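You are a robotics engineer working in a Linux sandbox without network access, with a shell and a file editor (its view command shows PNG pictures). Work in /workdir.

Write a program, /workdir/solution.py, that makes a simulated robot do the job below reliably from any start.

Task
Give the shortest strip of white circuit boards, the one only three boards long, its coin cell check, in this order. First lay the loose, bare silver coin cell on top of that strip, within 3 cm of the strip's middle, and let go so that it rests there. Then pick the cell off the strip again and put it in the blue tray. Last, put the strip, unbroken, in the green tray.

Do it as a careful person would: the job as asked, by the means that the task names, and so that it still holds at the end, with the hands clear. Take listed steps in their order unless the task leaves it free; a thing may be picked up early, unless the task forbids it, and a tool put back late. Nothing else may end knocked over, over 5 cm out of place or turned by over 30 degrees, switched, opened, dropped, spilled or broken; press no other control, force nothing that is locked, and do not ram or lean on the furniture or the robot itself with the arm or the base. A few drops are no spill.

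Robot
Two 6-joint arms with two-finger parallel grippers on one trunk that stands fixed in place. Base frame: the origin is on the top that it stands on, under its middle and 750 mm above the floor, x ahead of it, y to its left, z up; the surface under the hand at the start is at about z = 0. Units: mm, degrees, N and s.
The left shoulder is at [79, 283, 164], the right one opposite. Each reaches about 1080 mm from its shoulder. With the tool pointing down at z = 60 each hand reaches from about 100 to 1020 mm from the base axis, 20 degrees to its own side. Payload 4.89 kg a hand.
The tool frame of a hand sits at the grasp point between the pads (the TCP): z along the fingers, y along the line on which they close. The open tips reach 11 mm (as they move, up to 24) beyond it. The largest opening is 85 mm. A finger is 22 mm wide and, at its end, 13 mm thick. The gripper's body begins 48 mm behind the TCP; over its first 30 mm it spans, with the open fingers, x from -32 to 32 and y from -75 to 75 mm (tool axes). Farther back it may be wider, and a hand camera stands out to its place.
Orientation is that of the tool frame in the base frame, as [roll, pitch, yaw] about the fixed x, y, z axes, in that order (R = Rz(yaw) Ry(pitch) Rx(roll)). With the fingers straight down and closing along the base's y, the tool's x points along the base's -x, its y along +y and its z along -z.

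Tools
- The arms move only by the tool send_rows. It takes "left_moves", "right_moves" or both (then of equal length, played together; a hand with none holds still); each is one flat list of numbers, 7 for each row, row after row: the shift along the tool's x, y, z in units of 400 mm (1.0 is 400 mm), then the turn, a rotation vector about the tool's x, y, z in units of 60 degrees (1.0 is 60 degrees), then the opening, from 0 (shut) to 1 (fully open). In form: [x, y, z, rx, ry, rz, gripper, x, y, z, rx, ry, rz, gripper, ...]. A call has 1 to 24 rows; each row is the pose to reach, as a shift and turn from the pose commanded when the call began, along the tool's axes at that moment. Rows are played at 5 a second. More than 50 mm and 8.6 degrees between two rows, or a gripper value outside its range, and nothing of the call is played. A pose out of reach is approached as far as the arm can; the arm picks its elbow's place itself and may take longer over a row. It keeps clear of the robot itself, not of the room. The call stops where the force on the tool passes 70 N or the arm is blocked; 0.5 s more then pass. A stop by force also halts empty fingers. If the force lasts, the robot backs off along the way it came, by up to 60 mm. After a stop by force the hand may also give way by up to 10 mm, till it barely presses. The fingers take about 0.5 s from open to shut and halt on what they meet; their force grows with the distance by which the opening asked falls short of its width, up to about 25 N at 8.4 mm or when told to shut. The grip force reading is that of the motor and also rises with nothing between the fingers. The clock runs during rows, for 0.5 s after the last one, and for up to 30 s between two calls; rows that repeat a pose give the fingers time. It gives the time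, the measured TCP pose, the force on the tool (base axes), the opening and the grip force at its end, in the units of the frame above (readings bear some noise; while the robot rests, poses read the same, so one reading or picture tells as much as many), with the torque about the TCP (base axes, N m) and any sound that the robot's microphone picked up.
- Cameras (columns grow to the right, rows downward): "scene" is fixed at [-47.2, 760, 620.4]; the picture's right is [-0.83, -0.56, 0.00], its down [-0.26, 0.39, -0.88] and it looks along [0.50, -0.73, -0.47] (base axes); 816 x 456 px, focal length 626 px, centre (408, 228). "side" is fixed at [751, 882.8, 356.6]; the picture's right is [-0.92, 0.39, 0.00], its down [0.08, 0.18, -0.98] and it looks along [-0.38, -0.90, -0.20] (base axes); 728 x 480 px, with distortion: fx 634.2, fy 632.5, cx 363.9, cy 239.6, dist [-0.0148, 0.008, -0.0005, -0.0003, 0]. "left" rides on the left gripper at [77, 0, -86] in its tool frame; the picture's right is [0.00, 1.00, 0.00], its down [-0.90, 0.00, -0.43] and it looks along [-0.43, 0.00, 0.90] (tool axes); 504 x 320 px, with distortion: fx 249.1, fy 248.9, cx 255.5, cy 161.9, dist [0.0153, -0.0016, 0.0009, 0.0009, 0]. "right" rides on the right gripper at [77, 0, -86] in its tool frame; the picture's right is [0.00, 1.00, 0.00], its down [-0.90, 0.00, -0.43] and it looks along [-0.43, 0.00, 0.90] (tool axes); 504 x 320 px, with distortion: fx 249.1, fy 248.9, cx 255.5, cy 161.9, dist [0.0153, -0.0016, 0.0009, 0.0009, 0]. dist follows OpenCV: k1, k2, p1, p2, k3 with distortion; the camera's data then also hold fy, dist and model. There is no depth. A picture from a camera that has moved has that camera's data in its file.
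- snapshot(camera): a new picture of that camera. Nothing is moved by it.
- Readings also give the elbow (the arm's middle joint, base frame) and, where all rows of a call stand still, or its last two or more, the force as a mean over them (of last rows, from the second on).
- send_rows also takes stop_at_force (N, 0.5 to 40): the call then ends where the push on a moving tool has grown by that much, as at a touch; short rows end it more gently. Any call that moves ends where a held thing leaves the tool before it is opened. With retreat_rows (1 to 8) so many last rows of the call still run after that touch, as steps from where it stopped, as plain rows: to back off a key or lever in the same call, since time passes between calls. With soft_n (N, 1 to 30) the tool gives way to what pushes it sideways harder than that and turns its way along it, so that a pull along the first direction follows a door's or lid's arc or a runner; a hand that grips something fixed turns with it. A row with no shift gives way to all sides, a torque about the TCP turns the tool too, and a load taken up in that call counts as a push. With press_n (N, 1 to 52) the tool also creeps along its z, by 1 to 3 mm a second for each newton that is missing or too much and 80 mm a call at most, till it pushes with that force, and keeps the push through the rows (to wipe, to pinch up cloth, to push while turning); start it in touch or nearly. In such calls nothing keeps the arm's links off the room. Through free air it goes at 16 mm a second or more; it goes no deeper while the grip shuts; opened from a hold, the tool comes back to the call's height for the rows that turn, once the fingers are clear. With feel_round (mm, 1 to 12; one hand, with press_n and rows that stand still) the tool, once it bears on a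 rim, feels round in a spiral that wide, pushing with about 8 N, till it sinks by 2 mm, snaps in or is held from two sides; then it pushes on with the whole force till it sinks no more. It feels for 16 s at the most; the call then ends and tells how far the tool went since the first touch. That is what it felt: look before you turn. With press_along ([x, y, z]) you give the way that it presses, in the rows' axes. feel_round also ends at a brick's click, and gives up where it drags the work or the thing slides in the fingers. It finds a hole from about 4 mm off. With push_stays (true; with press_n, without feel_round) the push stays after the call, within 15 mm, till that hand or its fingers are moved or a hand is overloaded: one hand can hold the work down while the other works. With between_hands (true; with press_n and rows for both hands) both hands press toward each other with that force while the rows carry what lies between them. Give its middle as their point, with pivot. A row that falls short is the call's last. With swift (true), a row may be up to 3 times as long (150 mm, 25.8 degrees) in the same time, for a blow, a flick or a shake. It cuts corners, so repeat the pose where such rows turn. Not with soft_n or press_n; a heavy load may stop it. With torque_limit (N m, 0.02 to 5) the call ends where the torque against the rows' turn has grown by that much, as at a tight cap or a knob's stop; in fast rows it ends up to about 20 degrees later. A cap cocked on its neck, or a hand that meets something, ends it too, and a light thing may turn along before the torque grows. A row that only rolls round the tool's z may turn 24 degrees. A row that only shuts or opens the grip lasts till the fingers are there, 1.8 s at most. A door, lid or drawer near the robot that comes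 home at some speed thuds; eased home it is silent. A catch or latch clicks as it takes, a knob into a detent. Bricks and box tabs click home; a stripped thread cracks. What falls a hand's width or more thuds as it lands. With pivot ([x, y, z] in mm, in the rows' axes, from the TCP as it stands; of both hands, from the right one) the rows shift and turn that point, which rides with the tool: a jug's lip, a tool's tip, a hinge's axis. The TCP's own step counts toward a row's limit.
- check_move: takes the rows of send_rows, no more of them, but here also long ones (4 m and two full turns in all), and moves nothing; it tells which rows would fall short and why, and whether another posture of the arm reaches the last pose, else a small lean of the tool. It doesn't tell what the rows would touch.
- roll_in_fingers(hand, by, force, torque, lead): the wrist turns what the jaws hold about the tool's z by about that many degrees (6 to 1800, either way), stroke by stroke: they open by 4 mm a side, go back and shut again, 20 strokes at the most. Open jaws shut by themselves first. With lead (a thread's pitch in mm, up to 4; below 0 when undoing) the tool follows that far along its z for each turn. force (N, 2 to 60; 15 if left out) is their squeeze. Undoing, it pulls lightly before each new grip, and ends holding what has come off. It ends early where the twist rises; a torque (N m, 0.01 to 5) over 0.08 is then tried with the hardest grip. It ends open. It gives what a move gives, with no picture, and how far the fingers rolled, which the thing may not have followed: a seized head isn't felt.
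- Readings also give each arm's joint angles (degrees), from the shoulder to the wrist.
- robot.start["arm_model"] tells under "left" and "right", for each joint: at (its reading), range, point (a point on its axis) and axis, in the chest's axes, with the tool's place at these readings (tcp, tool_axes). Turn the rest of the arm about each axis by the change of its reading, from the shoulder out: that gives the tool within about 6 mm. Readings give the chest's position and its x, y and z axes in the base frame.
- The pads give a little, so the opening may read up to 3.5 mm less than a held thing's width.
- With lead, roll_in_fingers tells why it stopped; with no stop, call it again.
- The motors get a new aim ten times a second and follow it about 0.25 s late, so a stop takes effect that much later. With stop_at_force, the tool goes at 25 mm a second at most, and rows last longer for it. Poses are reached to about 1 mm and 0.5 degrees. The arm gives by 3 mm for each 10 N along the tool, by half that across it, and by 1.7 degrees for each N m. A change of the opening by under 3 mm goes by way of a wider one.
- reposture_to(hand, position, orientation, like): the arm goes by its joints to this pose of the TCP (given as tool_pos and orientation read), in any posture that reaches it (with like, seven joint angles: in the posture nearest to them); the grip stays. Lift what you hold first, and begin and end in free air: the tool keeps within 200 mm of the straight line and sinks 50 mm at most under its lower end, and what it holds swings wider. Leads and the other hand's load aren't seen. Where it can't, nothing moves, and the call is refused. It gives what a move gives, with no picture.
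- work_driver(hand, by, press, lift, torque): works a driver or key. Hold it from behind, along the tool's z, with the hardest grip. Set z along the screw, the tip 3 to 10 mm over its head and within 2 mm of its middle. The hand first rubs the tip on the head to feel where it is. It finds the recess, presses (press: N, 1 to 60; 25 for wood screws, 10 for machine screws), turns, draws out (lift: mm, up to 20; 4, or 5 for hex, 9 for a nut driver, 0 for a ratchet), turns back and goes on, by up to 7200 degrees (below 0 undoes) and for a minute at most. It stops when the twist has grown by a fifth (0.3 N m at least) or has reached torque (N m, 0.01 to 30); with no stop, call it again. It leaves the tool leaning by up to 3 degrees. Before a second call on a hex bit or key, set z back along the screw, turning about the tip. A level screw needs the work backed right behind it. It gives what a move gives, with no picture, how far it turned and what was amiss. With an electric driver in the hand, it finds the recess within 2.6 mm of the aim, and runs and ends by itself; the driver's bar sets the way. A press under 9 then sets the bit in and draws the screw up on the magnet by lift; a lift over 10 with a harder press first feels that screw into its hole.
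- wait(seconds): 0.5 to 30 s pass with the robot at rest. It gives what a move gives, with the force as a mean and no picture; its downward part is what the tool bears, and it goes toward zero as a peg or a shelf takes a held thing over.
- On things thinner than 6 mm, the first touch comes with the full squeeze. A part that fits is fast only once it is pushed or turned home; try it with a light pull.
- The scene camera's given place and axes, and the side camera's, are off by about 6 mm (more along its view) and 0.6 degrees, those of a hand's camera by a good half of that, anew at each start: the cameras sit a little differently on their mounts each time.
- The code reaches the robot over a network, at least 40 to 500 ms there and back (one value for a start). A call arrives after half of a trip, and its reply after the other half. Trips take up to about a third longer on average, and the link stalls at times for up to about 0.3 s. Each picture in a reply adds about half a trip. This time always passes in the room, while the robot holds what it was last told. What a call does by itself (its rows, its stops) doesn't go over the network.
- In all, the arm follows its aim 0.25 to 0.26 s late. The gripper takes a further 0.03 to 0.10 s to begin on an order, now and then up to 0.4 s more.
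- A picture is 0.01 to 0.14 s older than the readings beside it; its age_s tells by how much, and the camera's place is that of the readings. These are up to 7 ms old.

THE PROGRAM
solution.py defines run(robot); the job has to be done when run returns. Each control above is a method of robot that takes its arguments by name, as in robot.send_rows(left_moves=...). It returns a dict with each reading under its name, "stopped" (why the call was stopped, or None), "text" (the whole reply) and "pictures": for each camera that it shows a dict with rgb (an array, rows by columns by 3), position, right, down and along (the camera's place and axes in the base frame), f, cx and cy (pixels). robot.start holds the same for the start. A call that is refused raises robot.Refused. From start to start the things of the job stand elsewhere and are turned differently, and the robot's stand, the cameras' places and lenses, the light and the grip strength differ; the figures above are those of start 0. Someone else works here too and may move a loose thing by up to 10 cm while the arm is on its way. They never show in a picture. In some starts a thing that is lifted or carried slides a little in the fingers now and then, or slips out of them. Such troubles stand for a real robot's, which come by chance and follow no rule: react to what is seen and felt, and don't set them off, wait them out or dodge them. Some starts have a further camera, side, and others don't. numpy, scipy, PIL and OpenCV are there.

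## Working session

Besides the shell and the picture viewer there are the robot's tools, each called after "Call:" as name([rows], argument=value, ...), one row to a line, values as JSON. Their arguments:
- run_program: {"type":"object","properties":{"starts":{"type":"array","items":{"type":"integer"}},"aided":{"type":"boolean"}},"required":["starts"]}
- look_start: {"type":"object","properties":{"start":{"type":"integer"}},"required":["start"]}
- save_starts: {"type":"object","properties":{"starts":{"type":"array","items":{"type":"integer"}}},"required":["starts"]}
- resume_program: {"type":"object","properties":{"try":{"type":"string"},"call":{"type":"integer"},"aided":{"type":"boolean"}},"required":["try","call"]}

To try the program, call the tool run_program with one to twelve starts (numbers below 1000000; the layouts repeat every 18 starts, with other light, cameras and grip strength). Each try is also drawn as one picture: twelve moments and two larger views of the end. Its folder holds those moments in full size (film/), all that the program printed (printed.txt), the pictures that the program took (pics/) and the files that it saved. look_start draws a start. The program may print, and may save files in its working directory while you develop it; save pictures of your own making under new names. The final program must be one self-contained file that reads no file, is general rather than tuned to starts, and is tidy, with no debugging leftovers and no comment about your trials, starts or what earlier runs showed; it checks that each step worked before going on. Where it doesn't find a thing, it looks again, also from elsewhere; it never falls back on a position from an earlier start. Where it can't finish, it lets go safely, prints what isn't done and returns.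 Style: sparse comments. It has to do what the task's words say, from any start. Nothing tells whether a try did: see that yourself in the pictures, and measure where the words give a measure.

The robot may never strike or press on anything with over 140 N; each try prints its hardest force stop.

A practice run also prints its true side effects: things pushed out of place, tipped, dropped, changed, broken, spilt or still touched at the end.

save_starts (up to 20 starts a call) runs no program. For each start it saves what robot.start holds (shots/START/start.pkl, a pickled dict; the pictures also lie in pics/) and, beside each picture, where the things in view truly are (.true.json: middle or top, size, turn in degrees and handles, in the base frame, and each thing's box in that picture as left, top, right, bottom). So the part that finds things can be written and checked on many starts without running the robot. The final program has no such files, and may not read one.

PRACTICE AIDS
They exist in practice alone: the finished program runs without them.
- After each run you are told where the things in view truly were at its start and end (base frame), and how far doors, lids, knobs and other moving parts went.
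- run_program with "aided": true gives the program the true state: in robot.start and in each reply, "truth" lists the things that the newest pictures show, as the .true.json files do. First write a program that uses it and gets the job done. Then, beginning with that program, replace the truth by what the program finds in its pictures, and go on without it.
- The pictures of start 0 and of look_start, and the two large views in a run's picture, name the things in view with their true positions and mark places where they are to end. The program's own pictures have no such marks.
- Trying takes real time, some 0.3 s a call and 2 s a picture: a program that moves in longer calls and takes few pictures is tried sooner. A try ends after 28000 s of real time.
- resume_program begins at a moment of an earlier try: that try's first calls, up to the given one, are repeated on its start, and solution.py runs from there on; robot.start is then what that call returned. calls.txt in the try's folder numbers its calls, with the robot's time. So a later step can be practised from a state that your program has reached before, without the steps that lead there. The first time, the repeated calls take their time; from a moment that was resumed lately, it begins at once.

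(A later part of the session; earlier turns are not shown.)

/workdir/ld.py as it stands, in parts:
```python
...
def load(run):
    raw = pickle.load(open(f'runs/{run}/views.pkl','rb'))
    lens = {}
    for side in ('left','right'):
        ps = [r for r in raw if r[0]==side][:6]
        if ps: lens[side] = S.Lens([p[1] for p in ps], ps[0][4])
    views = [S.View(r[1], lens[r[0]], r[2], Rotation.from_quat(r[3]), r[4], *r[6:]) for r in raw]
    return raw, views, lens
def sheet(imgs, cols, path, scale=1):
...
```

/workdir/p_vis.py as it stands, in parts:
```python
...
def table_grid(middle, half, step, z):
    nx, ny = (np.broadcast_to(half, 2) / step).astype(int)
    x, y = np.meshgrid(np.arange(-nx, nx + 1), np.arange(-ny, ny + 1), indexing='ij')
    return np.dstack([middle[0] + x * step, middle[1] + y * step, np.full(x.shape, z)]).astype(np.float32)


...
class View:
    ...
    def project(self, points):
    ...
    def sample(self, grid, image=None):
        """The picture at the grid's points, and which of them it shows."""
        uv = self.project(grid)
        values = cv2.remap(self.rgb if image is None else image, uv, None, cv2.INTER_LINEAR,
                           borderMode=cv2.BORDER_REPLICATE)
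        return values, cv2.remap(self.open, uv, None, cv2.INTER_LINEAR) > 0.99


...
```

```bash
cd /workdir && cat p_job.py
```

```text
# ---------------------------------------------------------------- arms

def attitude(yaw, lean):
    """Fingers down, closing across the yaw; a lean tips the hand away from its camera's side."""
    return Rotation.from_euler('yz', [180 + lean, yaw], degrees=True)


def hand_points(opening):
    """Points on the fingers, body, camera and collar, from the middle between the tips, in tool axes."""
    boxes = finger_boxes(opening) + [((-18, 18), (0, max(56, opening / 2 + 33)), (-85, -42)),
                                     ((-32, 32), (0, 38), (-85, -48)), ((40, 100), (0, 15), (-125, -82))]
    points = [point for box in boxes for point in
              product(*[np.linspace(*span, 2 + int(np.ptp(span) / 18)) for span in box])]
    points += [(52 * np.cos(a), 52 * np.sin(a), z) for a in np.linspace(0, np.pi, 13) for z in (-83, -100)]
    points = np.array(points) - (0, 0, reach(opening))
    return np.vstack([points, points * (1, -1, 1)])


class Hand:
    """One arm. Its place is that of the point between the finger tips."""

    def __init__(self, robot, side):
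        self.robot, self.side = robot, side
        self.sign = 1 if side == 'left' else -1
        self.base = np.array(robot.start['arm_model'][side]['point'][0][:2], float)
        self.lens, self.yaw, self.order, self.load_length = None, 0.0, 85.0, 0.0
        self.read(robot.start)

    def read(self, reply):
        self.tcp = np.array(reply[self.side + '_tool_pos'], float)
        self.turn = Rotation.from_euler('xyz', reply[self.side + '_orientation'], degrees=True)
        self.opening = float(reply[self.side + '_grip_width'])
        self.tip = self.tcp + self.turn.apply([0, 0, reach(self.opening)])
        closing, along = self.turn.apply([[0, 1, 0], [0, 0, 1]])
        self.yaw += (np.degrees(np.arctan2(-closing[0], closing[1])) - self.yaw + 180) % 360 - 180
        self.lean = float(np.degrees(np.arcsin(-turned(along[:2], -self.yaw)[0])))
        return reply.get('stopped')

    def yaws(self, xy, yaws):
        """Those of the yaws, give or take a full turn, that the wrist reaches at this place."""
        way = np.asarray(xy)[:2] - self.base
        middle = np.degrees(np.arctan2(way[1], way[0]) + self.sign * np.arcsin(133 / max(np.hypot(*way), 200)))
        return [yaw + k for yaw in yaws for k in (-360, 0, 360) if abs(yaw + k - middle) <= 165]

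    def play(self, rows, **options):
        moves = [float(value) for row in rows for value in row]
        return self.read(self.robot.send_rows(**{self.side + '_moves': moves}, **options))

    def move(self, tip, yaw=None, lean=None, step=40.0, touch=None):
        """Goes in a straight line; returns why it stopped early, if it did."""
        yaw, lean = self.yaw if yaw is None else yaw, self.lean if lean is None else lean
        goal = np.r_[tip - attitude(yaw, lean).apply([0, 0, reach(self.opening)]), yaw, lean]
        for _ in range(12):
            start, back = np.r_[self.tcp, self.yaw, self.lean], self.turn.inv()
            way = goal - start
            count = int(max(np.linalg.norm(way[:3]) / step, np.linalg.norm(way[3:]) / 7.5)) + 1
            poses = [start + way * k / count for k in range(1, min(count, 20) + 1)]
            rows = [[*back.apply(pose[:3] - self.tcp) / 400,
                     *(back * attitude(*pose[3:])).as_rotvec(degrees=True) / 60, self.order / 85] for pose in poses]
            stopped = self.play(rows + rows[-1:], **({'stop_at_force': touch} if touch else {}))
            if stopped or count <= 20:
                return stopped
        return 'no headway'

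    def set_fingers(self, opening, steps=1):
        ramp = [*np.linspace(self.order, opening, steps + 1)[1:], opening, opening]
        self.order = opening
        self.play([[0] * 6 + [width / 85] for width in ramp])

    def picture(self):
        picture = self.robot.snapshot(camera=self.side)['pictures'][self.side]
        return picture, self.tcp, self.turn, self.opening, self.load_length

    def view(self):
        picture, *pose = self.picture()
        return View(picture, self.lens, *pose)


# ---------------------------------------------------------------- the job

Load = namedtuple('Load', 'name width length gap')
Grasp = namedtuple('Grasp', 'yaw lean shift')
CELL = Load('cell', 2 * CELL_RADIUS, 2 * CELL_RADIUS, 33.0)
STRIP = Load('strip', STRIP_WIDTH, STRIP_LENGTH, 50.0)
LOOK_Z, SAFE_Z, CARRY_Z, HOVER = 150.0, 160.0, 55.0, 22.0
TOUCH, SQUEEZE, LIGHT_SQUEEZE, TRIES = 3.0, 7.5, 5.5, 10
# Lean, shift along the pads and their cost. A leaning hand grips with the pads' low corners.
STANCES = [(0, 0, 0), (0, 4, 20), (0, -4, 20), (0, 7.5, 60), (0, -7.5, 60), (18, -8.5, 280), (-18, 8.5, 280)]


def best(places):
    return max(places, key=lambda place: place.score, default=None)


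class Job:
    def __init__(self, robot):
        self.hands = [Hand(robot, 'left'), Hand(robot, 'right')]
        self.hand, self.load, self.hold = self.hands[0], None, None
        self.tall = TallThings()
        self.cell, self.strip, self.trays = None, None, {}
        self.views, self.last_view, self.blocked = [], None, []

    # -- getting about

    def rise(self, z):
        if self.hand.tip[2] < z - 5:
            self.hand.move(np.r_[self.hand.tip[:2], z], step=25)

    def fly(self, tip, yaw, lean=0.0):
        """A move above everything on the bench."""
        self.rise(LOOK_Z)
        for _ in range(2):
            self.hand.move(np.asarray(tip, float), yaw, lean)
            if np.linalg.norm(self.hand.tip - tip) < 8:
                break

    def use(self, hand):
        if hand is not self.hand:
            self.fly([*(self.hand.base + (380, 60 * self.hand.sign)), 280], 0.0)
            self.hand = hand

    def use_nearest(self, *places):
        def stretch(hand):
            return max(distance(hand.base, xy) for xy in places)
        if not self.load and stretch(self.hand) > 810:
            self.use(min(self.hands, key=stretch))

    # -- looking

    def survey(self, offset=(0, 0), yaw=0.0):
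        """Pictures of the bench; an empty hand hands over to the other for its half."""
        self.views = []
        for hand in [self.hand] if self.load else self.hands[::-1]:
            self.use(hand)
            if not self.load and hand.order < 85:
                self.rise(LOOK_Z)
                hand.set_fingers(85.0)
            stops = [(610, 290, 0), (610, 90, 0), (540, 60, 25), (540, 260, 25), (380, 260, 25), (380, 70, 25)]
            shots = []
            for x, y, lean in stops:
                self.fly([x + offset[0], hand.sign * y + offset[1], 220], hand.sign * yaw, lean)
                shots.append(hand.picture())
            hand.lens = hand.lens or Lens([shot[0] for shot in shots], hand.opening)
            self.views += [View(picture, hand.lens, *pose) for picture, *pose in shots]
        for view in self.views:
            self.tall.add(view)
        for colour in ('blue', 'green'):
            self.trays[colour] = find_tray(self.views, colour) or self.trays.get(colour)

    def surveys(self):
        """The newest survey's views, then new ones from more and more other places."""
        yield self.views
        for offset, yaw in (((0, 0), 0.0), ((-70, 40), 25.0), ((20, -50), -25.0)):
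            self.survey(offset, yaw)
            yield self.views

    def look_at(self, xy, z=LOOK_Z, wanted=0.0):
        """A picture from above a place, from a side on which nothing tall hides it."""
        self.use_nearest(xy)

        def cost(yaw):
            sight = np.linspace(np.r_[xy, 0], np.r_[xy + turned((-57, 0), yaw), z + 110], 20)[3:10]
            return max(0, 22 - self.tall.clearance(sight).min()) + abs(yaw - wanted) / 15
        yaw = min(self.hand.yaws(xy, np.arange(-180, 180, 45)), key=cost)
        self.fly(np.r_[xy + turned((20, 0), yaw), z], yaw)
        self.last_view = self.hand.view()
        self.tall.add(self.last_view)
        return self.last_view

    def floor_at(self, xy):
        trays = filter(None, self.trays.values())
        return TRAY_FLOOR if any(inside(tray, xy, TRAY_WIDTH, TRAY_LENGTH) for tray in trays) else 0.0

    def on_strip(self, xy):
        return self.strip is not None and inside(self.strip, xy, STRIP_WIDTH, STRIP_LENGTH)

    def under_cell(self, xy):
        return self.floor_at(xy) + (STRIP_HEIGHT if self.on_strip(xy) else 0.0)

    def see_cell(self, view, xy, half):
        z = self.under_cell(xy) + CELL_HEIGHT
        found = find_rim(view, xy, half, z) if half < CELL_RADIUS else find_cells([view], xy, half, z, 0.28)
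        found += [cell for cell in find_cell_on(view, self.strip, self.under_cell(self.strip.xy) + CELL_HEIGHT)
                  if distance(cell.xy, xy) < half]
        return best(found)

    def see_strip(self, view, xy, half):
        return best(find_strips([view], xy, half, self.floor_at(xy) + STRIP_HEIGHT, 0.4 if half < 15 else 0.5))

    def confirm(self, see, xy, half):
        """Looks at a place, if need be from two sides, until the thing is seen well in the middle."""
        sides = [0.0, -90.0 * self.hand.sign]
        for _ in range(4):
            found = see(self.look_at(xy, wanted=sides[0]), xy, half)
            if found and distance(found.xy, xy) < 15:
                return found
            if found:
                xy = found.xy
            elif len(sides) > 1:
                sides.pop(0)
            else:
                break
        return None

    def locate(self, name, last, see, find):
        found = last and self.confirm(see, last.xy, 110)
        if found:
            return found
        for views in self.surveys():
            for guess in find(views):
                found = self.confirm(see, guess.xy, 110 if guess.score > 0.5 else 30)
                if found:
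                    return found
        raise Trouble(f'the {name} is nowhere to be seen')

    def locate_cell(self):
        self.cell = self.locate('cell', self.cell, self.see_cell,
                                lambda views: find_cells(views, WORK_MIDDLE, WORK_HALF, CELL_HEIGHT, 0.3)[:3])

    def locate_strip(self):
        self.strip = self.locate('strip', self.strip, self.see_strip,
                                 lambda views: find_strips(views, WORK_MIDDLE, WORK_HALF, STRIP_HEIGHT, 0.35)[:2])

    def locate_tray(self, colour):
        found = self.trays.get(colour)
        for _ in range(2):
            found = found and find_tray([self.look_at(found.xy, 240)], colour)
            if found and found.score > -30:
                break
        else:
            found = next(filter(None, (find_tray(views, colour) for views in self.surveys())), None)
        if not found:
            raise Trouble(f'the {colour} tray is nowhere to be seen')
        self.trays[colour] = found

    # -- choosing how to come down

    def low_things(self, xy):
        points = [clutter(self.last_view, xy, self.floor_at(xy) + 3)]
        grid = table_grid(xy, 70, 2.0, 0)[..., :2]
        for tray in filter(None, self.trays.values()):
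            points.append(grid[inside(tray, grid, TRAY_WIDTH, TRAY_LENGTH)
                               & ~inside(tray, grid, TRAY_WIDTH - 14, TRAY_LENGTH - 14)])
        points = np.vstack(points)
        if self.on_strip(xy):
            return points[~inside(self.strip, points, STRIP_WIDTH + 12, STRIP_LENGTH + 12)]
        return points[np.linalg.norm(points - xy, axis=1) > CELL_RADIUS + 5]

    def crowding(self, tip, yaw, lean, opening, low=()):
        """How badly the hand would fit at this pose."""
        room = self.tall.clearance(tip + attitude(yaw, lean).apply(hand_points(opening))).min()
        cost = max(0, 20 - room) ** 2
        if len(low):
            beyond = np.abs(turned(low - tip[:2], -yaw)) - (11, opening / 2 + 13)
            cost += 3 * max(0, 9 - np.sort(beyond.max(1))[:6].mean()) ** 2
        for xy, grasp in self.blocked:
            if distance(xy, tip) < 15 and grasp.lean == lean:
                cost += 400 * np.exp(-(((yaw - grasp.yaw + 180) % 360 - 180) / 25) ** 2)
        return cost

    def plan(self, xy, z, load, yaws):
        """The grasp with the most room; the hand leans or stands off only where it has to."""
        low, options = self.low_things(xy), []
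        for yaw, (lean, shift, cost) in product(self.hand.yaws(xy, yaws), STANCES):
            tip = np.r_[xy + turned((shift, 0), yaw), z + 11 * abs(np.sin(np.radians(lean)))]
            cost += self.crowding(tip, yaw, lean, load.gap, low) + abs(yaw) / 30
            options.append((cost, Grasp(yaw, lean, shift)))
        return min(options)[1]

    # -- taking and putting

    def holding(self):
        return abs(self.hand.opening - self.load.width) < 4

    def descend(self, xy, z, grasp):
        """Feels its way down till the fingers' lowest edge is at z; returns if it touched, and the height."""
        hand = self.hand
        corner = 11 * abs(np.sin(np.radians(grasp.lean)))
        tip = np.r_[xy + turned((grasp.shift, 0), grasp.yaw), z + corner]
        far = np.linalg.norm(tip - hand.tip) > 30
        stopped = hand.move(tip, grasp.yaw, grasp.lean, step=5.0 if far else 2.0, touch=TOUCH)
        return bool(stopped), hand.tip[2] - corner

    def back_off(self, xy, grasp):
        self.blocked.append((xy, grasp))
        self.rise(LOOK_Z)
        return False

    def pick(self, load, place, floor, grasp, see):
        hand = self.hand
        self.fly(np.r_[place.xy + turned((grasp.shift, 0), grasp.yaw), LOOK_Z], grasp.yaw, grasp.lean)
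        hand.set_fingers(load.gap)
        if self.descend(place.xy, floor + (HOVER if load is CELL else CARRY_Z), grasp)[0]:
            return self.back_off(place.xy, grasp)
        now = see(hand.view(), place.xy, 8)
        if not now or distance(now.xy, place.xy) > 6:
            return self.back_off(place.xy, grasp)
        if self.descend(now.xy, floor + 10, grasp)[0]:
            return self.back_off(place.xy, grasp)
        z = self.descend(now.xy, floor - 6, grasp)[1]
        if z > floor + 2.5:
            return self.back_off(place.xy, grasp)
        # The tips come down as they shut. The thin cell needs them to stay on the surface.
        if load is STRIP:
            self.descend(now.xy, z + reach(load.width) - reach(load.gap), grasp)
        hand.set_fingers(load.width - (LIGHT_SQUEEZE if grasp.lean else SQUEEZE), steps=7)
        self.load, self.hold, hand.load_length = load, grasp, load.length
        if self.holding():
            hand.move(hand.tip + (0, 0, 12), step=4.0)
        if self.holding():
            return True
        self.let_go()
        return False

    def let_go(self):
        self.hand.set_fingers(self.load.gap, steps=3)
        self.load, self.hand.load_length = None, 0.0
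        self.hand.move(self.hand.tip + (0, 0, 15), step=5.0)
        self.rise(LOOK_Z)

    def lost(self):
        """Notes where the load left the fingers, if it has."""
        if self.holding():
            return False
        print(f'The {self.load.name} slipped out of the fingers.')
        setattr(self, self.load.name, Place(self.hand.tip[:2].copy(), self.hand.yaw + 90, 0.0))
        self.let_go()
        return True

    def carry(self, xy, yaw):
        """Carries the load as low as the things on the way allow."""
        hand, lean = self.hand, self.hold.lean
        points = hand_points(hand.opening)
        way = np.linspace(np.r_[hand.tip[:2], hand.yaw], np.r_[xy, yaw], 25)
        swept = np.array([attitude(w[2], lean).apply(points) + (w[0], w[1], 0) for w in way])
        z = next((z for z in np.arange(CARRY_Z, SAFE_Z, 10) if self.tall.clearance(swept + (0, 0, z)).min() > 14),
                 SAFE_Z)
        self.rise(z)
        if self.holding():
            hand.move(np.r_[xy, max(z, hand.tip[2])], yaw, lean, step=25)
        return not self.lost()

    def put(self, xy, floor, yaw):
        """Lets go only once the load bears on something at the height expected."""
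        grasp = self.hold._replace(yaw=yaw)
        if not self.carry(xy + turned((grasp.shift, 0), yaw), yaw):
            return False
        touched, z = self.descend(xy, floor + 10, grasp)
        if not touched and self.holding():
            touched, z = self.descend(xy, floor - 6, grasp)
        if self.lost():
            return False
        if touched and -3 < z - floor < 4 + self.load.length / 4:
            self.let_go()
            return True
        if z > floor:
            self.blocked.append((xy, grasp))
        self.rise(CARRY_Z)
        return False

    def put_yaw(self, xy, z, yaws):
        def cost(yaw):
            tip = np.r_[xy + turned((self.hold.shift, 0), yaw), z]
            return abs(yaw - self.hand.yaw) / 15 + self.crowding(tip, yaw, self.hold.lean, self.load.gap)
        return min(self.hand.yaws(xy, yaws), key=cost)

    def pick_cell(self, bound_for):
        xy = self.cell.xy
        self.use_nearest(xy, bound_for)
        floor = self.under_cell(xy)
        yaws = self.strip.yaw + (np.array([0, 180]) if self.on_strip(xy) else np.arange(0, 360, 10))
        return self.pick(CELL, self.cell, floor, self.plan(xy, floor, CELL, yaws), self.see_cell)

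    def pick_strip(self, bound_for):
        xy = self.strip.xy
        self.use_nearest(xy, bound_for)
        floor = self.floor_at(xy)
        grasp = self.plan(xy, floor, STRIP, self.strip.yaw + np.array([-90, 90]))
        return self.pick(STRIP, self.strip, floor, grasp, self.see_strip)

    def lay_on_strip(self):
        """Looks for the strip once more on arrival, with the cell in hand."""
        for _ in range(5):
            yaw = self.put_yaw(self.strip.xy, STRIP_HEIGHT, self.strip.yaw + np.array([0, 180]))
            if not self.carry(self.strip.xy + turned((25, 0), yaw), yaw):
                return False
            now = self.see_strip(self.hand.view(), self.strip.xy, 12)
            if now and distance(now.xy, self.strip.xy) < 8 and abs((now.yaw - self.strip.yaw + 90) % 180 - 90) < 15:
                self.strip = best([self.strip, now])
                if self.put(self.strip.xy, self.under_cell(self.strip.xy), yaw):
                    self.cell = self.strip
                    return True
            else:
                self.locate_strip()
            if not self.load or self.lost():
                return False
        raise Trouble('the cell could not be laid on the strip')

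    def put_in_tray(self, colour):
        """Looks on arrival whether the tray's floor is still below."""
        for _ in range(5):
            tray, load = self.trays[colour], self.load
            yaw = self.put_yaw(tray.xy, TRAY_FLOOR, tray.yaw + np.arange(0, 360, 90))
            if not self.carry(tray.xy + turned((20, 0), yaw), yaw):
                return
            grid = table_grid(tray.xy, 80, 3.0, 20)
            rgb, seen = self.hand.view().sample(grid)
            seen &= inside(tray, grid[..., :2], TRAY_WIDTH - 16, TRAY_LENGTH - 16)
            if seen.sum() > 100 and tint(rgb, colour)[seen].mean() > 0.85:
                if self.put(tray.xy, TRAY_FLOOR, yaw):
                    setattr(self, load.name, Place(tray.xy, yaw + 90, 0.0))
            else:
                self.locate_tray(colour)
            if not self.load or self.lost():
                return
        raise Trouble(f'the {self.load.name} could not be put in the {colour} tray')

    # -- the three steps, each repeated until a picture shows it done

    def in_tray(self, place, colour):
        if distance(place.xy, self.trays[colour].xy) < 100:
            view = self.last_view
            self.locate_tray(colour)
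            self.last_view = view
        return inside(self.trays[colour], place.xy, TRAY_WIDTH - 10, TRAY_LENGTH - 10)

    def cell_onto_strip(self):
        laid = False
        for attempts_left in range(TRIES, -1, -1):
            self.locate_strip()
            self.locate_cell()
            if laid and inside(self.strip, self.cell.xy, STRIP_WIDTH - 8, 44):
                return
            laid = attempts_left and self.pick_cell(self.strip.xy) and self.lay_on_strip()
        raise Trouble('the cell does not get onto the strip')

    def cell_into_tray(self):
        for _ in range(TRIES):
            if self.pick_cell(self.trays['blue'].xy):
                self.put_in_tray('blue')
            if distance(self.cell.xy, self.strip.xy) < 60:
                self.locate_strip()
            self.locate_cell()
            if self.in_tray(self.cell, 'blue'):
                return
        raise Trouble('the cell does not get into the blue tray')

    def strip_into_tray(self):
        self.locate_strip()
        for _ in range(TRIES):
            if self.pick_strip(self.trays['green'].xy):
                self.put_in_tray('green')
            self.locate_strip()
            if self.in_tray(self.strip, 'green'):
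                return
        raise Trouble('the strip does not get into the green tray')

    def prepare(self):
        self.survey()
        for colour in ('blue', 'green'):
            if not self.trays[colour]:
                self.locate_tray(colour)

    def stand_clear(self):
        if self.load:
            self.hand.move(np.r_[self.hand.tip[:2], 0.0], step=5.0, touch=TOUCH)
            self.let_go()
        self.rise(SAFE_Z + 40)


def run(robot):
    job = Job(robot)
    steps = [('lay the cell on the strip', job.cell_onto_strip),
             ('put the cell in the blue tray', job.cell_into_tray),
             ('put the strip in the green tray', job.strip_into_tray)]
    try:
        job.prepare()
        while steps:
            steps[0][1]()
            steps.pop(0)
        print('Done: the cell was laid on the strip and is in the blue tray; the strip is in the green tray.')
    except (Trouble, robot.Refused) as trouble:
        print(f'Stopped: {trouble}. Not done: ' + '; '.join(name for name, _ in steps) + '.')
    job.stand_clear()
```

```bash
cd /workdir && cat p_dev.py mk.sh ev.py sm.sh ld.py; ls -d */ | head -50
```

```text
# ---- development logging
import pickle as _pk, traceback as _tb, functools as _ft
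_run = run
def run(robot):
    out = open('trace.txt', 'w'); views = []; state = {'t': 0, 'depth': 0, 'n': 0, 'truth': {}}
    np.set_printoptions(suppress=True, precision=1, linewidth=200)
    def log(*a): print('%6.1f #%d' % (state['t'], state['n']), '  ' * state['depth'], *a, file=out, flush=True)
    def short(v):
        if isinstance(v, Place): return 'P(%.1f,%.1f y%.0f s%.2f)' % (*v.xy, v.yaw, v.score)
        if isinstance(v, Grasp): return 'G(%.0f,%.0f,%.0f)' % tuple(v)
        if isinstance(v, Load): return v.name
        if isinstance(v, (float, np.floating)): return '%.1f' % v
        if isinstance(v, np.ndarray): return str(v) if v.size < 5 else '..'
        if isinstance(v, (tuple, list)): return '(' + ' '.join(short(x) for x in v) + ')'
        if isinstance(v, (str, int, bool, np.bool_)) or v is None: return str(v)
        return '.'
    def truth(r):
        for t in r.get('truth', []):
            k = t['name'] + (str(len([1 for u in r['truth'][:r['truth'].index(t)] if u['name'] == t['name']])) if 'tray' in t['name'] else '')
            if ('coin' in k or 'shortest' in k or 'tray' in k):
                v = (t['centre'], t.get('yaw'), t.get('tilt'))
                if state['truth'].get(k) != v and 'tray' not in k: log('TRUTH', k[:8], *v)
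                state['truth'][k] = v
    class R:
        start, Refused = robot.start, robot.Refused
        def send_rows(s, **k):
            r = robot.send_rows(**k); state['t'] = r['time_s']; state['n'] += 1; h = 'left' if 'left_moves' in k else 'right'
            extra = [l for l in r['text'].split('\n') if 'reach' in l or 'sound' in l or 'heard' in l]
            log('>', h[0], len(k[h + '_moves']) // 7, r[h + '_tool_pos'], 'w', r[h + '_grip_width'], 'F', r[h + '_contact_force'][2], (r['stopped'] or '')[:110], *extra); truth(r); return r
        def wait(s, **k):
            r = robot.wait(**k); state['t'] = r['time_s']; state['n'] += 1; return r
        def snapshot(s, **k):
            r = robot.snapshot(**k); state['n'] += 1; log('snap', len(views)); truth(r); state['last'] = r; return r
    def wrap(cls, name):
        f = getattr(cls, name)
        @_ft.wraps(f)
        def g(self, *a, **k):
            quiet = name in ('see_cell', 'see_strip', 'plan', 'descend', 'put_yaw')
            if not quiet: log(name, short(a))
            state['depth'] += 1
            try: r = f(self, *a, **k)
            finally: state['depth'] -= 1
            if quiet or r is not None: log(name, short(a) if quiet else '', '=>', short(r))
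            return r
        setattr(cls, name, g)
    for n in dir(Job):
        if n in ('survey see_cell see_strip locate_cell locate_strip locate_tray plan pick put carry descend put_yaw lay_on_strip put_in_tray cell_onto_strip cell_into_tray strip_into_tray back_off use in_tray').split(): wrap(Job, n)
    _pic = Hand.picture
    def picture(self):
        p = _pic(self); q = dict(p[0]); q['rgb'] = np.asarray(q['rgb'], np.uint8)
        views.append((self.side, q, p[1], p[2].as_quat(), p[3], dict(state['truth']), p[4])); return p
    Hand.picture = picture
    try: _run(R())
    except Exception: log(_tb.format_exc()); raise
    finally: _pk.dump(views, open('views.pkl', 'wb'))
#!/bin/sh
cd /workdir; cat p_head.py p_vis.py p_job.py > solution.py; [ "$1" = final ] || cat p_dev.py >> solution.py; python3 -c "import solution"
import sys,re,glob
# compact list of the unusual events in traces
for d in sys.argv[1:]:
  for f in sorted(glob.glob(f'runs/{d}*/trace.txt'),key=lambda f:int(re.search(r'start(\d+)',f)[1])):
    L=open(f).read().split('\n'); ev=[]; low={}
    for l in L:
        m=re.match(r' *([\d.]+) (#\d+) +(.*)',l)
        if not m:
            if l.strip(): ev.append(l.strip()[:80])
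            continue
        n,t=m[2],m[3]
        if 'left the tool' in t: ev.append(n+' LEFT')
        elif 'stopped' in t and 'as much as' not in t: ev.append(n+' '+t[t.index('stopped'):][:70])
        elif t.startswith('see_') and t.endswith('None'): ev.append(n+' '+t[:8]+t[t.index(']')+1:].split(')')[0]+'=None')
        elif t.startswith(('back_off (','survey (')) and n!='#0': ev.append(n+' '+t[:8])
        elif re.match(r'(pick|put|in_tray)  => False',t): ev.append(n+' '+t.split()[0]+'=F')
        elif t.startswith('plan') and not re.search(r'G\(-?\d+,0,0\)',t): ev.append(n+' '+t.split('=> ')[1])
        elif t.startswith('see_'):
            k=t[4:9]+t[t.index(']')+1:].split(')')[0]; s=float(re.search(r's([\d.]+)\)',t)[1]); low[k]=min(low.get(k,9),s)
            a=re.search(r'\[ *(-?[\d.]+) +(-?[\d.]+) *\].*P\((-?[\d.]+),(-?[\d.]+)',t); dd=((float(a[1])-float(a[3]))**2+(float(a[2])-float(a[4]))**2)**.5
            if dd>9: ev.append(n+' '+t[4:9]+' moved %.0f'%dd)
    print(f.split('/')[1],' '.join(k.replace(' ','')+':%.2f'%v for k,v in low.items()),'|',', '.join(ev))
#!/bin/sh
# decisions only
for d in "$@"; do echo "=== $d"; grep -E 'see_|plan|back_off|=> False|survey|locate_tray|Trace|Error|reach|sound|heard|_onto_|_into_|descend.*True' runs/$d/trace.txt | sed -E 's/^ *([0-9.]+) (#[0-9]+) +/\2 /; s/see_(cell|strip) \(\. /see_\1 (/' | cut -c1-130; done
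import pickle, numpy as np, cv2, importlib, sys
import solution as S
from scipy.spatial.transform import Rotation
np.set_printoptions(suppress=True, precision=2, linewidth=200)
def load(run):
    raw = pickle.load(open(f'runs/{run}/views.pkl','rb'))
    lens = {}
    for side in ('left','right'):
        ps = [r for r in raw if r[0]==side][:6]
        if ps: lens[side] = S.Lens([p[1] for p in ps], ps[0][4])
    views = [S.View(r[1], lens[r[0]], r[2], Rotation.from_quat(r[3]), r[4], *r[6:]) for r in raw]
    return raw, views, lens
def sheet(imgs, cols, path, scale=1):
    h = max(i.shape[0] for i in imgs); w = max(i.shape[1] for i in imgs)
    rows = (len(imgs)+cols-1)//cols
    out = np.zeros((rows*h, cols*w, 3), np.uint8)
    for k,i in enumerate(imgs):
        if i.dtype!=np.uint8: i = np.clip(i*200,0,255).astype(np.uint8)
        if i.ndim==2: i = np.dstack([i]*3)
        out[k//cols*h:k//cols*h+i.shape[0], k%cols*w:k%cols*w+i.shape[1]] = i
    out = cv2.resize(out, None, fx=scale, fy=scale, interpolation=cv2.INTER_CUBIC)
    cv2.imwrite(path, out[...,::-1])
pics/
runs/
shots/
start0/
v/
```

```bash
cd /workdir && ls runs | tail -20; python3 ev.py 013; ls runs/013_start14; ./sm.sh 013_start14
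```

```text
008_start3
008_start4
008_start6
009_start6
010_start3
011_start3
012_start0
012_start1
012_start3
012_start7
012_start8
012_start9
013_start10
013_start11
013_start12
013_start13
013_start14
013_start15
013_start16
013_start17
013_start10 strip110:0.68 cell110:0.64 cell8:0.53 strip12:0.78 strip8:0.75 | 
013_start11 strip110:0.71 cell110:0.85 cell8:0.72 strip12:0.77 strip8:0.70 | 
013_start12 strip110:0.75 cell110:0.88 cell8:0.90 strip12:0.80 strip8:0.66 | 
013_start13 strip110:0.69 cell110:0.83 cell8:0.68 strip12:0.77 strip8:0.66 | #30 G(120,0,-8)
013_start14 strip110:0.61 cell110:0.30 cell8:0.76 strip12:0.78 strip8:0.70 | #30 G(90,-18,8), #42 LEFT, #49 see_cell 110=None, #51 see_cell 110=None, #53 see_cell 110=None, #55 see_cell 110=None, #55 survey (, #84 G(-90,18,-8), #87 back_off, #88 pick=F, #92 cell  moved 147, #94 cell  moved 150, #96 G(80,-18,8), #103 back_off, #104 pick=F, #108 cell  moved 148, #110 cell  moved 148, #112 G(70,0,-8), #145 LEFT, #152 in_tray=F
013_start15 strip110:0.70 cell110:0.77 cell8:0.55 strip12:0.68 strip8:0.71 | #35 back_off, #36 pick=F
013_start16 strip110:0.68 cell110:0.49 cell8:0.64 strip12:0.68 strip8:0.69 | #65 LEFT, #70 see_cell 110=None, #72 cell  moved 92, #74 in_tray=F
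013_start17 strip110:0.69 cell110:0.86 cell8:0.73 strip12:0.77 strip8:0.71 | 
calls.txt
film
film.png
pics
printed.txt
solution.py
trace.txt
views.pkl
=== 013_start14
#0 survey ()
#26 cell_onto_strip ()
#28 see_strip ([510. 134.] 110) => P(508.0,136.0 y10 s0.75)
#30 see_cell ([592.5 272.5] 110) => P(592.5,275.0 y0 s0.69)
#30 plan ([592.5 275. ] 0.0 cell ..) => G(90,-18,8)
#35 see_cell ([592.5 275. ] 8) => P(592.0,278.0 y0 s0.86)
#37 descend ([592. 278.] -6.0 G(90,-18,8)) => (True -0.1)
#45 carry  => False
#45 lay_on_strip  => False
#47 see_strip ([508. 136.] 110) => P(508.0,134.0 y10 s0.74)
#49 see_cell ([509.4 158.5] 110) => None
#51 see_cell ([509.4 158.5] 110) => None
#53 see_cell ([592.5 272.5] 110) => None
#55 see_cell ([592.5 272.5] 110) => None
#55 survey ((0 0) 0.0)
#84 see_cell ([478.8 312.5] 110) => P(480.0,313.8 y0 s0.34)
#84 plan ([480.  313.8] 0.0 cell ..) => G(-90,18,-8)
#87 descend ([480.  313.8] 22.0 G(-90,18,-8)) => (True 36.5)
#87 back_off ([480.  313.8] G(-90,18,-8))
#88 back_off  => False
#88 pick  => False
#90 see_strip ([508. 134.] 110) => P(508.0,134.0 y10 s0.73)
#92 see_cell ([480.  313.8] 110) => P(577.5,423.8 y0 s0.40)
#94 see_cell ([577.5 423.8] 110) => P(476.2,313.8 y0 s0.50)
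#96 see_cell ([476.2 313.8] 110) => P(480.0,313.8 y0 s0.30)
#96 plan ([480.  313.8] 0.0 cell ..) => G(80,-18,8)
#101 see_cell ([480.  313.8] 8) => P(479.0,316.2 y0 s0.87)
#103 descend ([479.  316.2] -6.0 G(80,-18,8)) => (True 9.8)
#103 back_off ([480.  313.8] G(80,-18,8))
#104 back_off  => False
#104 pick  => False
#106 see_strip ([508. 134.] 110) => P(510.0,134.0 y10 s0.72)
#108 see_cell ([480.  313.8] 110) => P(578.8,423.8 y0 s0.36)
#110 see_cell ([578.8 423.8] 110) => P(478.8,315.0 y0 s0.34)
#112 see_cell ([478.8 315. ] 110) => P(480.0,312.5 y0 s0.32)
#112 plan ([480.  312.5] 0.0 cell ..) => G(70,0,-8)
#117 see_cell ([480.  312.5] 8) => P(479.0,315.5 y0 s0.76)
#119 descend ([479.  315.5] -6.0 G(70,0,-8)) => (True 0.0)
#124 see_strip ([510. 134.] 12) => P(509.0,135.0 y10 s0.78)
#128 descend ([509. 135.] 0.0 G(10,0,-8)) => (True 6.2)
#133 see_strip ([509. 135.] 110) => P(509.0,135.0 y10 s0.68)
#135 see_cell ([509. 135.] 110) => P(508.0,134.0 y0 s0.95)
#135 cell_into_tray ()
#135 plan ([508. 134.] 6.0 cell [ 10. 190.]) => G(10,0,0)
#140 see_cell ([508. 134.] 8) => P(509.0,135.0 y0 s0.91)
#142 descend ([509. 135.] 0.0 G(10,0,0)) => (True 6.4)
#148 carry  => False
#150 see_strip ([509. 135.] 110) => P(509.0,135.0 y10 s0.61)
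#152 see_cell ([508.1 135.2] 110) => P(507.0,127.0 y0 s0.94)
#152 in_tray  => False
#152 plan ([507. 127.] 6.0 cell [ 10. 190.]) => G(10,0,0)
#157 see_cell ([507. 127.] 8) => P(508.5,128.5 y0 s0.94)
#159 descend ([508.5 128.5] 0.0 G(10,0,0)) => (True 6.1)
#167 descend ([643. -71.] -2.0 G(0,0,0)) => (True 4.0)
#172 see_cell ([643. -71.] 110) => P(641.8,-72.2 y0 s0.88)
#172 locate_tray (blue)
#174 strip_into_tray ()
#176 see_strip ([509. 135.] 110) => P(511.0,131.0 y10 s0.73)
#176 plan ([511. 131.] 0.0 strip [-80. 100.]) => G(-80,0,0)
#180 see_strip ([511. 131.] 8) => P(511.0,134.0 y12 s0.70)
#182 descend ([511. 134.] -6.0 G(-80,0,0)) => (True 0.2)
#191 descend ([624.  99.] -2.0 G(-90,0,0)) => (True 4.6)
#196 see_strip ([624.  99.] 110) => P(624.0,97.0 y0 s0.86)
#196 locate_tray (green)
```

View /workdir/runs/013_start14/film.png

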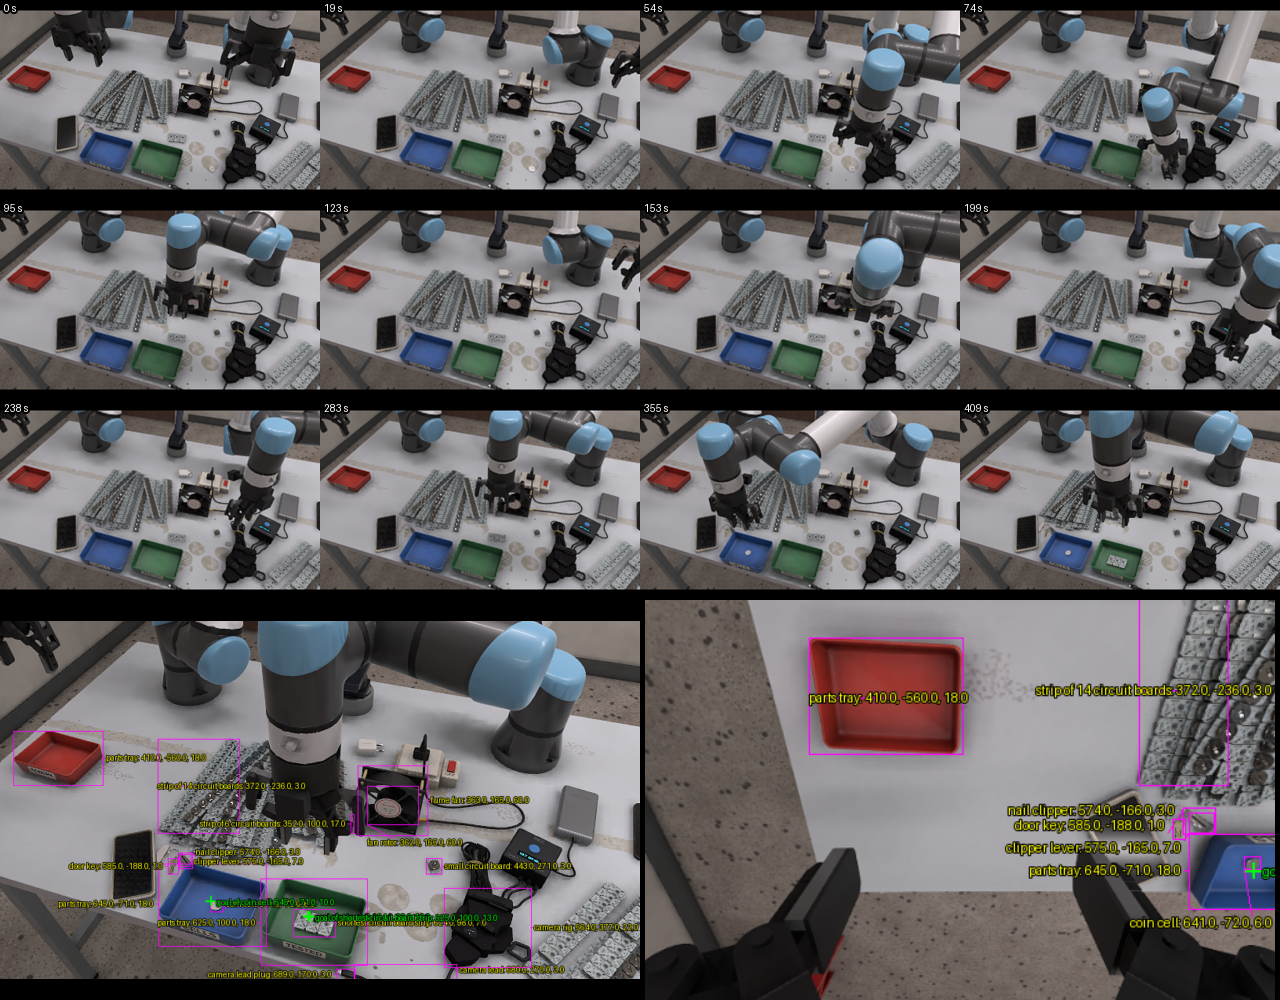

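```bash
cd /workdir && sed -n '/#30 /,/#57 /p' runs/013_start14/trace.txt | cut -c1-200; grep -n snap runs/013_start14/trace.txt | awk '{print $2,$NF}' | tr '\n' ' '
```

```text
  53.5 #30      snap 13
  53.5 #30      see_cell (. [592.5 272.5] 110) => P(592.5,275.0 y0 s0.69)
  53.5 #30    plan ([592.5 275. ] 0.0 cell ..) => G(90,-18,8)
  53.5 #30    pick (cell P(592.5,275.0 y0 s0.69) 0.0 G(90,-18,8) .)
  58.5 #31      > l 14 [592.7, 279.0, 160.5] w 85.2 F -0.3 
  60.2 #32      > l 3 [592.7, 279.0, 160.5] w 33.0 F 0.5 
  65.2 #33        > l 21 [592.2, 276.6, 62.2] w 33.0 F -1.2 
  66.7 #34        > l 4 [592.7, 275.9, 47.3] w 33.0 F 0.0 
  66.7 #34      descend ([592.5 275. ] 22.0 G(90,-18,8)) => (False 21.8)
  66.7 #35      snap 14
  66.7 #35      see_cell (. [592.5 275. ] 8) => P(592.0,278.0 y0 s0.86)
  69.5 #36        > l 8 [591.7, 280.0, 35.5] w 33.0 F 0.1 
  69.5 #36      descend ([592. 278.] 10.0 G(90,-18,8)) => (False 10.0)
  71.7 #37        > l 10 [592.1, 279.0, 25.4] w 33.0 F 0.2 stopped in row 8 (left hand): the force on the tool changed by as much as was asked; the commanded pose now li
  71.7 #37      descend ([592. 278.] -6.0 G(90,-18,8)) => (True -0.1)
  74.4 #38      > l 9 [591.8, 279.6, 26.5] w 19.2 F 3.5 
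  74.4 #38      TRUTH coin cel [592.0, 276.0, 2.0] 19.0 0
  76.1 #39      > l 5 [591.8, 279.7, 37.6] w 19.2 F -0.1 
  76.1 #39      TRUTH coin cel [592.0, 276.0, 13.0] 19.0 0
  76.1 #39    pick  => True
  76.1 #39    lay_on_strip ()
  76.1 #39      put_yaw ([508. 136.] 6.0 [ 10. 190.]) => -170.0
  76.1 #39      carry ([483.4 131.7] -170.0)
  77.7 #40        > l 4 [592.0, 279.9, 107.9] w 19.2 F -0.4 
  77.7 #40        TRUTH coin cel [592.0, 276.0, 83.0] 19.0 0
  82.5 #41        > l 21 [534.0, 195.5, 108.8] w 19.2 F -0.4 
  82.5 #41        TRUTH coin cel [532.0, 199.0, 84.0] -129.0 0
  85.0 #42        > l 16 [512.4, 165.3, 107.5] w 12.8 F -0.2 stopped in row 9 (left hand): the held thing left the tool; the commanded pose is now the measured one
  85.0 #42        TRUTH coin cel [479.0, 315.0, 2.0] 120.0 180
  85.0 #42        TRUTH shortest [510.0, 136.0, 3.0] 9.0 180
  87.3 #43        > l 5 [512.2, 165.4, 107.3] w 33.8 F 0.5 
  89.0 #44        > l 5 [512.7, 164.6, 123.2] w 33.8 F 0.2 
  90.3 #45        > l 3 [511.1, 165.4, 171.7] w 33.8 F -0.3 
  90.3 #45      carry  => False
  90.3 #45    lay_on_strip  => False
  90.3 #45    locate_strip ()
  94.5 #46      > l 17 [529.7, 135.7, 172.4] w 33.8 F 0.9 
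  94.5 #47      snap 15
  94.5 #47      see_strip (. [508. 136.] 110) => P(508.0,134.0 y10 s0.74)
  94.5 #47    locate_cell ()
  96.9 #48      > l 2 [528.9, 157.7, 173.2] w 33.8 F -0.1 
  96.9 #49      snap 16
  96.9 #49      see_cell (. [509.4 158.5] 110) => None
 101.5 #50      > l 14 [508.8, 139.6, 173.3] w 33.8 F -0.3 
 101.5 #51      snap 17
 101.5 #51      see_cell (. [509.4 158.5] 110) => None
 114.7 #52      > l 14 [613.8, 273.1, 172.6] w 33.8 F 0.6 
 114.7 #53      snap 18
 114.7 #53      see_cell (. [592.5 272.5] 110) => None
 119.1 #54      > l 14 [592.3, 252.1, 173.9] w 33.8 F -0.3 
 119.1 #55      snap 19
 119.1 #55      see_cell (. [592.5 272.5] 110) => None
 119.1 #55      survey ((0 0) 0.0)
 119.1 #55        use (.)
 123.1 #56          > l 14 [440.3, 479.5, 303.1] w 33.8 F 0.2 
 125.5 #57        > r 8 [611.1, -289.4, 231.0] w 85.0 F 0.0 
4.0 0 6.4 1 8.5 2 10.8 3 12.8 4 15.0 5 21.1 6 23.5 7 25.6 8 27.8 9 30.1 10 32.3 11 40.9 12 53.5 13 66.7 14 94.5 15 96.9 16 101.5 17 114.7 18 119.1 19 125.5 20 127.8 21 129.9 22 132.2 23 134.3 24 136.6 25 144.4 26 147.6 27 150.4 28 152.7 29 154.9 30 157.2 31 170.5 32 189.1 33 192.8 34 198.6 35 204.7 36 216.9 37 226.0 38 229.3 39 233.7 40 238.2 41 249.9 42 263.9 43 284.1 44 286.6 45 297.3 46 315.1 47 317.6 48 328.2 49 342.1 50 355.8 51 358.3 52 361.6 53 372.6 54 389.7 55 405.5 56 408.3 57 
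```

```bash
cd /workdir && cat > /tmp/a.py <<'E'
import sys; sys.path.insert(0,'/workdir')
from ld import *
raw,views,lens=load('013_start14')
ims=[]
for k in (13,32,34,35,36,39):
    im=np.ascontiguousarray(np.clip(views[k].rgb*200,0,255).astype(np.uint8))
    for p,c in (((479,315,3),(255,0,0)),((578,424,3),(0,255,0))):
        u=views[k].project(np.array(p)); cv2.circle(im,(int(u[0]),int(u[1])),18,c,1)
    ims.append(im)
sheet(ims,3,'v/a.png',1.0)
E
python3 /tmp/a.py
```

```text
(no output)
```

View /workdir/v/a.png

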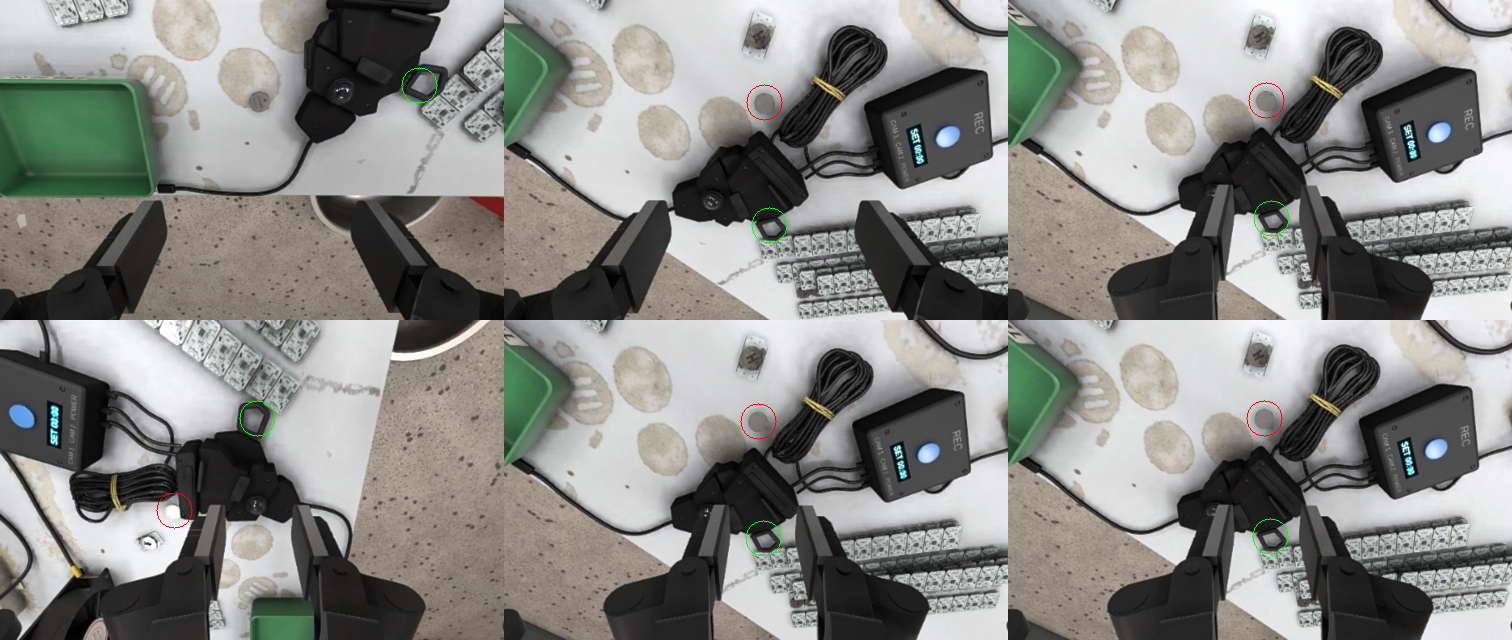

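```bash
cd /workdir && cat t8.py; ls runs | tr '\n' ' '; ls shots | tr '\n' ' '; nproc; sed -n '/#30 /,/#40 /p' runs/013_start15/trace.txt | cut -c1-160
```

```text
from ld import *
import t1,glob,re
f=lambda L,c:' '.join('%.0f,%.0f%s:%.2f'%(*(p.xy-c),'/%.0f'%p.yaw if p.yaw else '',p.score) for p in L)
for run in sys.argv[1:]:
    raw, views, lens = load(run); print('==',run)
    seenl=set(); o={'hover':[],'strip':[],'hole':[],'nohole':[],'norim':[]}
    for i,(r,v) in enumerate(zip(raw,views)):
        if i==11: o['survey']=[f(S.find_strips(views[:12],S.WORK_MIDDLE,S.WORK_HALF,6,0)[:2],np.array(r[5]['shortest circuit board strip'][0][:2]))]
        if i<12 or i>34: continue
        c=np.array(r[5]['coin cell'][0]); st=np.array(r[5]['shortest circuit board strip'][0]); sy=r[5]['shortest circuit board strip'][1]
        if r[2][2]<60 and S.distance(c,r[2])<15:
            o['hover'].append(f(S.find_rim(v,c[:2],8,c[2]+1.4),c[:2])); o['norim'].append(f(S.find_rim(v,c[:2]+S.turned((16,0),Rotation.from_quat(r[3]).as_euler('xyz',degrees=True)[2]),8,c[2]+1.4),c[:2]).split(':')[-1])
        if S.distance(st,r[2])<35 and st[2]<10:
            if r[2][2]>60: o['strip'].append(f(S.find_strips([v],st[:2],20,st[2]+3,0)[:1],st[:2]))
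            h=S.find_cell_on(v,S.Place(st[:2],sy,1),st[2]+6.2)
            if S.distance(c,st)<20 and c[2]<10: o['hole'].append(f(h,c[:2]))
            else: o['nohole'].append(f(h,c[:2]).split(':')[-1])
    for k,v in o.items():
        if v: print('  ',k,' | '.join(v))
002_start6 003_start6 004_start6 005_start0 005_start1 005_start10 005_start11 005_start2 005_start3 005_start4 005_start5 005_start6 005_start7 005_start8 005_start9 006_start5 007_start5 008_start0 008_start1 008_start2 008_start3 008_start4 008_start6 009_start6 010_start3 011_start3 012_start0 012_start1 012_start3 012_start7 012_start8 012_start9 013_start10 013_start11 013_start12 013_start13 013_start14 013_start15 013_start16 013_start17 0 1 10 11 12 13 14 15 16 17 2 3 4 5 6 7 8 9 2
  48.8 #30      snap 13
  48.8 #30      see_cell (. [633.8 183.8] 110) => P(636.2,185.0 y0 s0.77)
  48.8 #30    plan ([636.2 185. ] 0.0 cell ..) => G(70,0,0)
  48.8 #30    pick (cell P(636.2,185.0 y0 s0.77) 0.0 G(70,0,0) .)
  52.9 #31      > l 11 [636.7, 185.5, 161.3] w 85.0 F 0.2 
  54.5 #32      > l 3 [636.7, 185.5, 161.2] w 32.8 F 0.2 
  59.3 #33        > l 21 [636.7, 184.4, 65.1] w 32.8 F 0.2 
  60.9 #34        > l 5 [635.9, 185.4, 43.9] w 32.8 F 0.7 
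  60.9 #34      descend ([636.2 185. ] 22.0 G(70,0,0)) => (False 20.7)
  60.9 #35      snap 14
  60.9 #35      see_cell (. [636.2 185. ] 8) => P(635.8,178.0 y0 s0.55)
  60.9 #35      back_off ([636.2 185. ] G(70,0,0))
  63.1 #36        > l 7 [637.0, 184.4, 173.7] w 32.8 F 0.8 
  63.1 #36      back_off  => False
  63.1 #36    pick  => False
  63.1 #36    locate_strip ()
  65.9 #37      > l 11 [579.1, 88.6, 172.8] w 32.8 F 0.2 
  65.9 #38      snap 15
  65.9 #38      see_strip (. [560.  88.] 110) => P(560.0,88.0 y10 s0.77)
  65.9 #38    locate_cell ()
  68.6 #39      > l 5 [657.6, 185.0, 172.9] w 32.8 F 0.6 
  68.6 #40      snap 16
```

```bash
cd /workdir && cat > /tmp/a.py <<'E'
import sys; sys.path.insert(0,'/workdir')
from ld import *
raw,views,lens=load('013_start15')
ims=[]
for k in (13,14,16,17):
    print(k,raw[k][5]['coin cell'])
    c=np.array(raw[k][5]['coin cell'][0])
    g=S.table_grid(c[:2],40,0.25,3.2); rgb,seen=views[k].sample(g)
    ims.append(np.ascontiguousarray(rgb))
ims2=[views[14].rgb,views[17].rgb]
sheet(ims,4,'v/a.png',1.0); sheet(ims2,2,'v/b.png',1.3)
E
python3 /tmp/a.py; sed -n '/#40 /,/#50 /p' runs/013_start15/trace.txt | grep -E 'see_|TRUTH'| cut -c1-160;  grep TRUTH runs/013_start15/trace.txt | head -5
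```

```text
13 ([635.0, 184.0, 2.0], -179.0, 0)
14 ([635.0, 184.0, 2.0], -179.0, 0)
16 ([635.0, 184.0, 2.0], -179.0, 0)
17 ([635.0, 184.0, 2.0], -179.0, 0)
  68.6 #40      see_cell (. [636.2 185. ] 110) => P(636.2,185.0 y0 s0.81)
  81.9 #45      see_cell (. [636.2 185. ] 8) => P(634.8,182.5 y0 s0.96)
  89.2 #48      TRUTH coin cel [636.0, 184.0, 2.0] -180.0 0
  90.5 #49      TRUTH coin cel [635.0, 184.0, 12.0] -180.0 0
   2.4 #1      TRUTH coin cel [635.0, 184.0, 2.0] -179.0 0
   2.4 #1      TRUTH shortest [560.0, 87.0, 3.0] 9.0 180
  89.2 #48      TRUTH coin cel [636.0, 184.0, 2.0] -180.0 0
  90.5 #49      TRUTH coin cel [635.0, 184.0, 12.0] -180.0 0
  91.8 #50        TRUTH coin cel [635.0, 183.0, 56.0] 160.0 0
```

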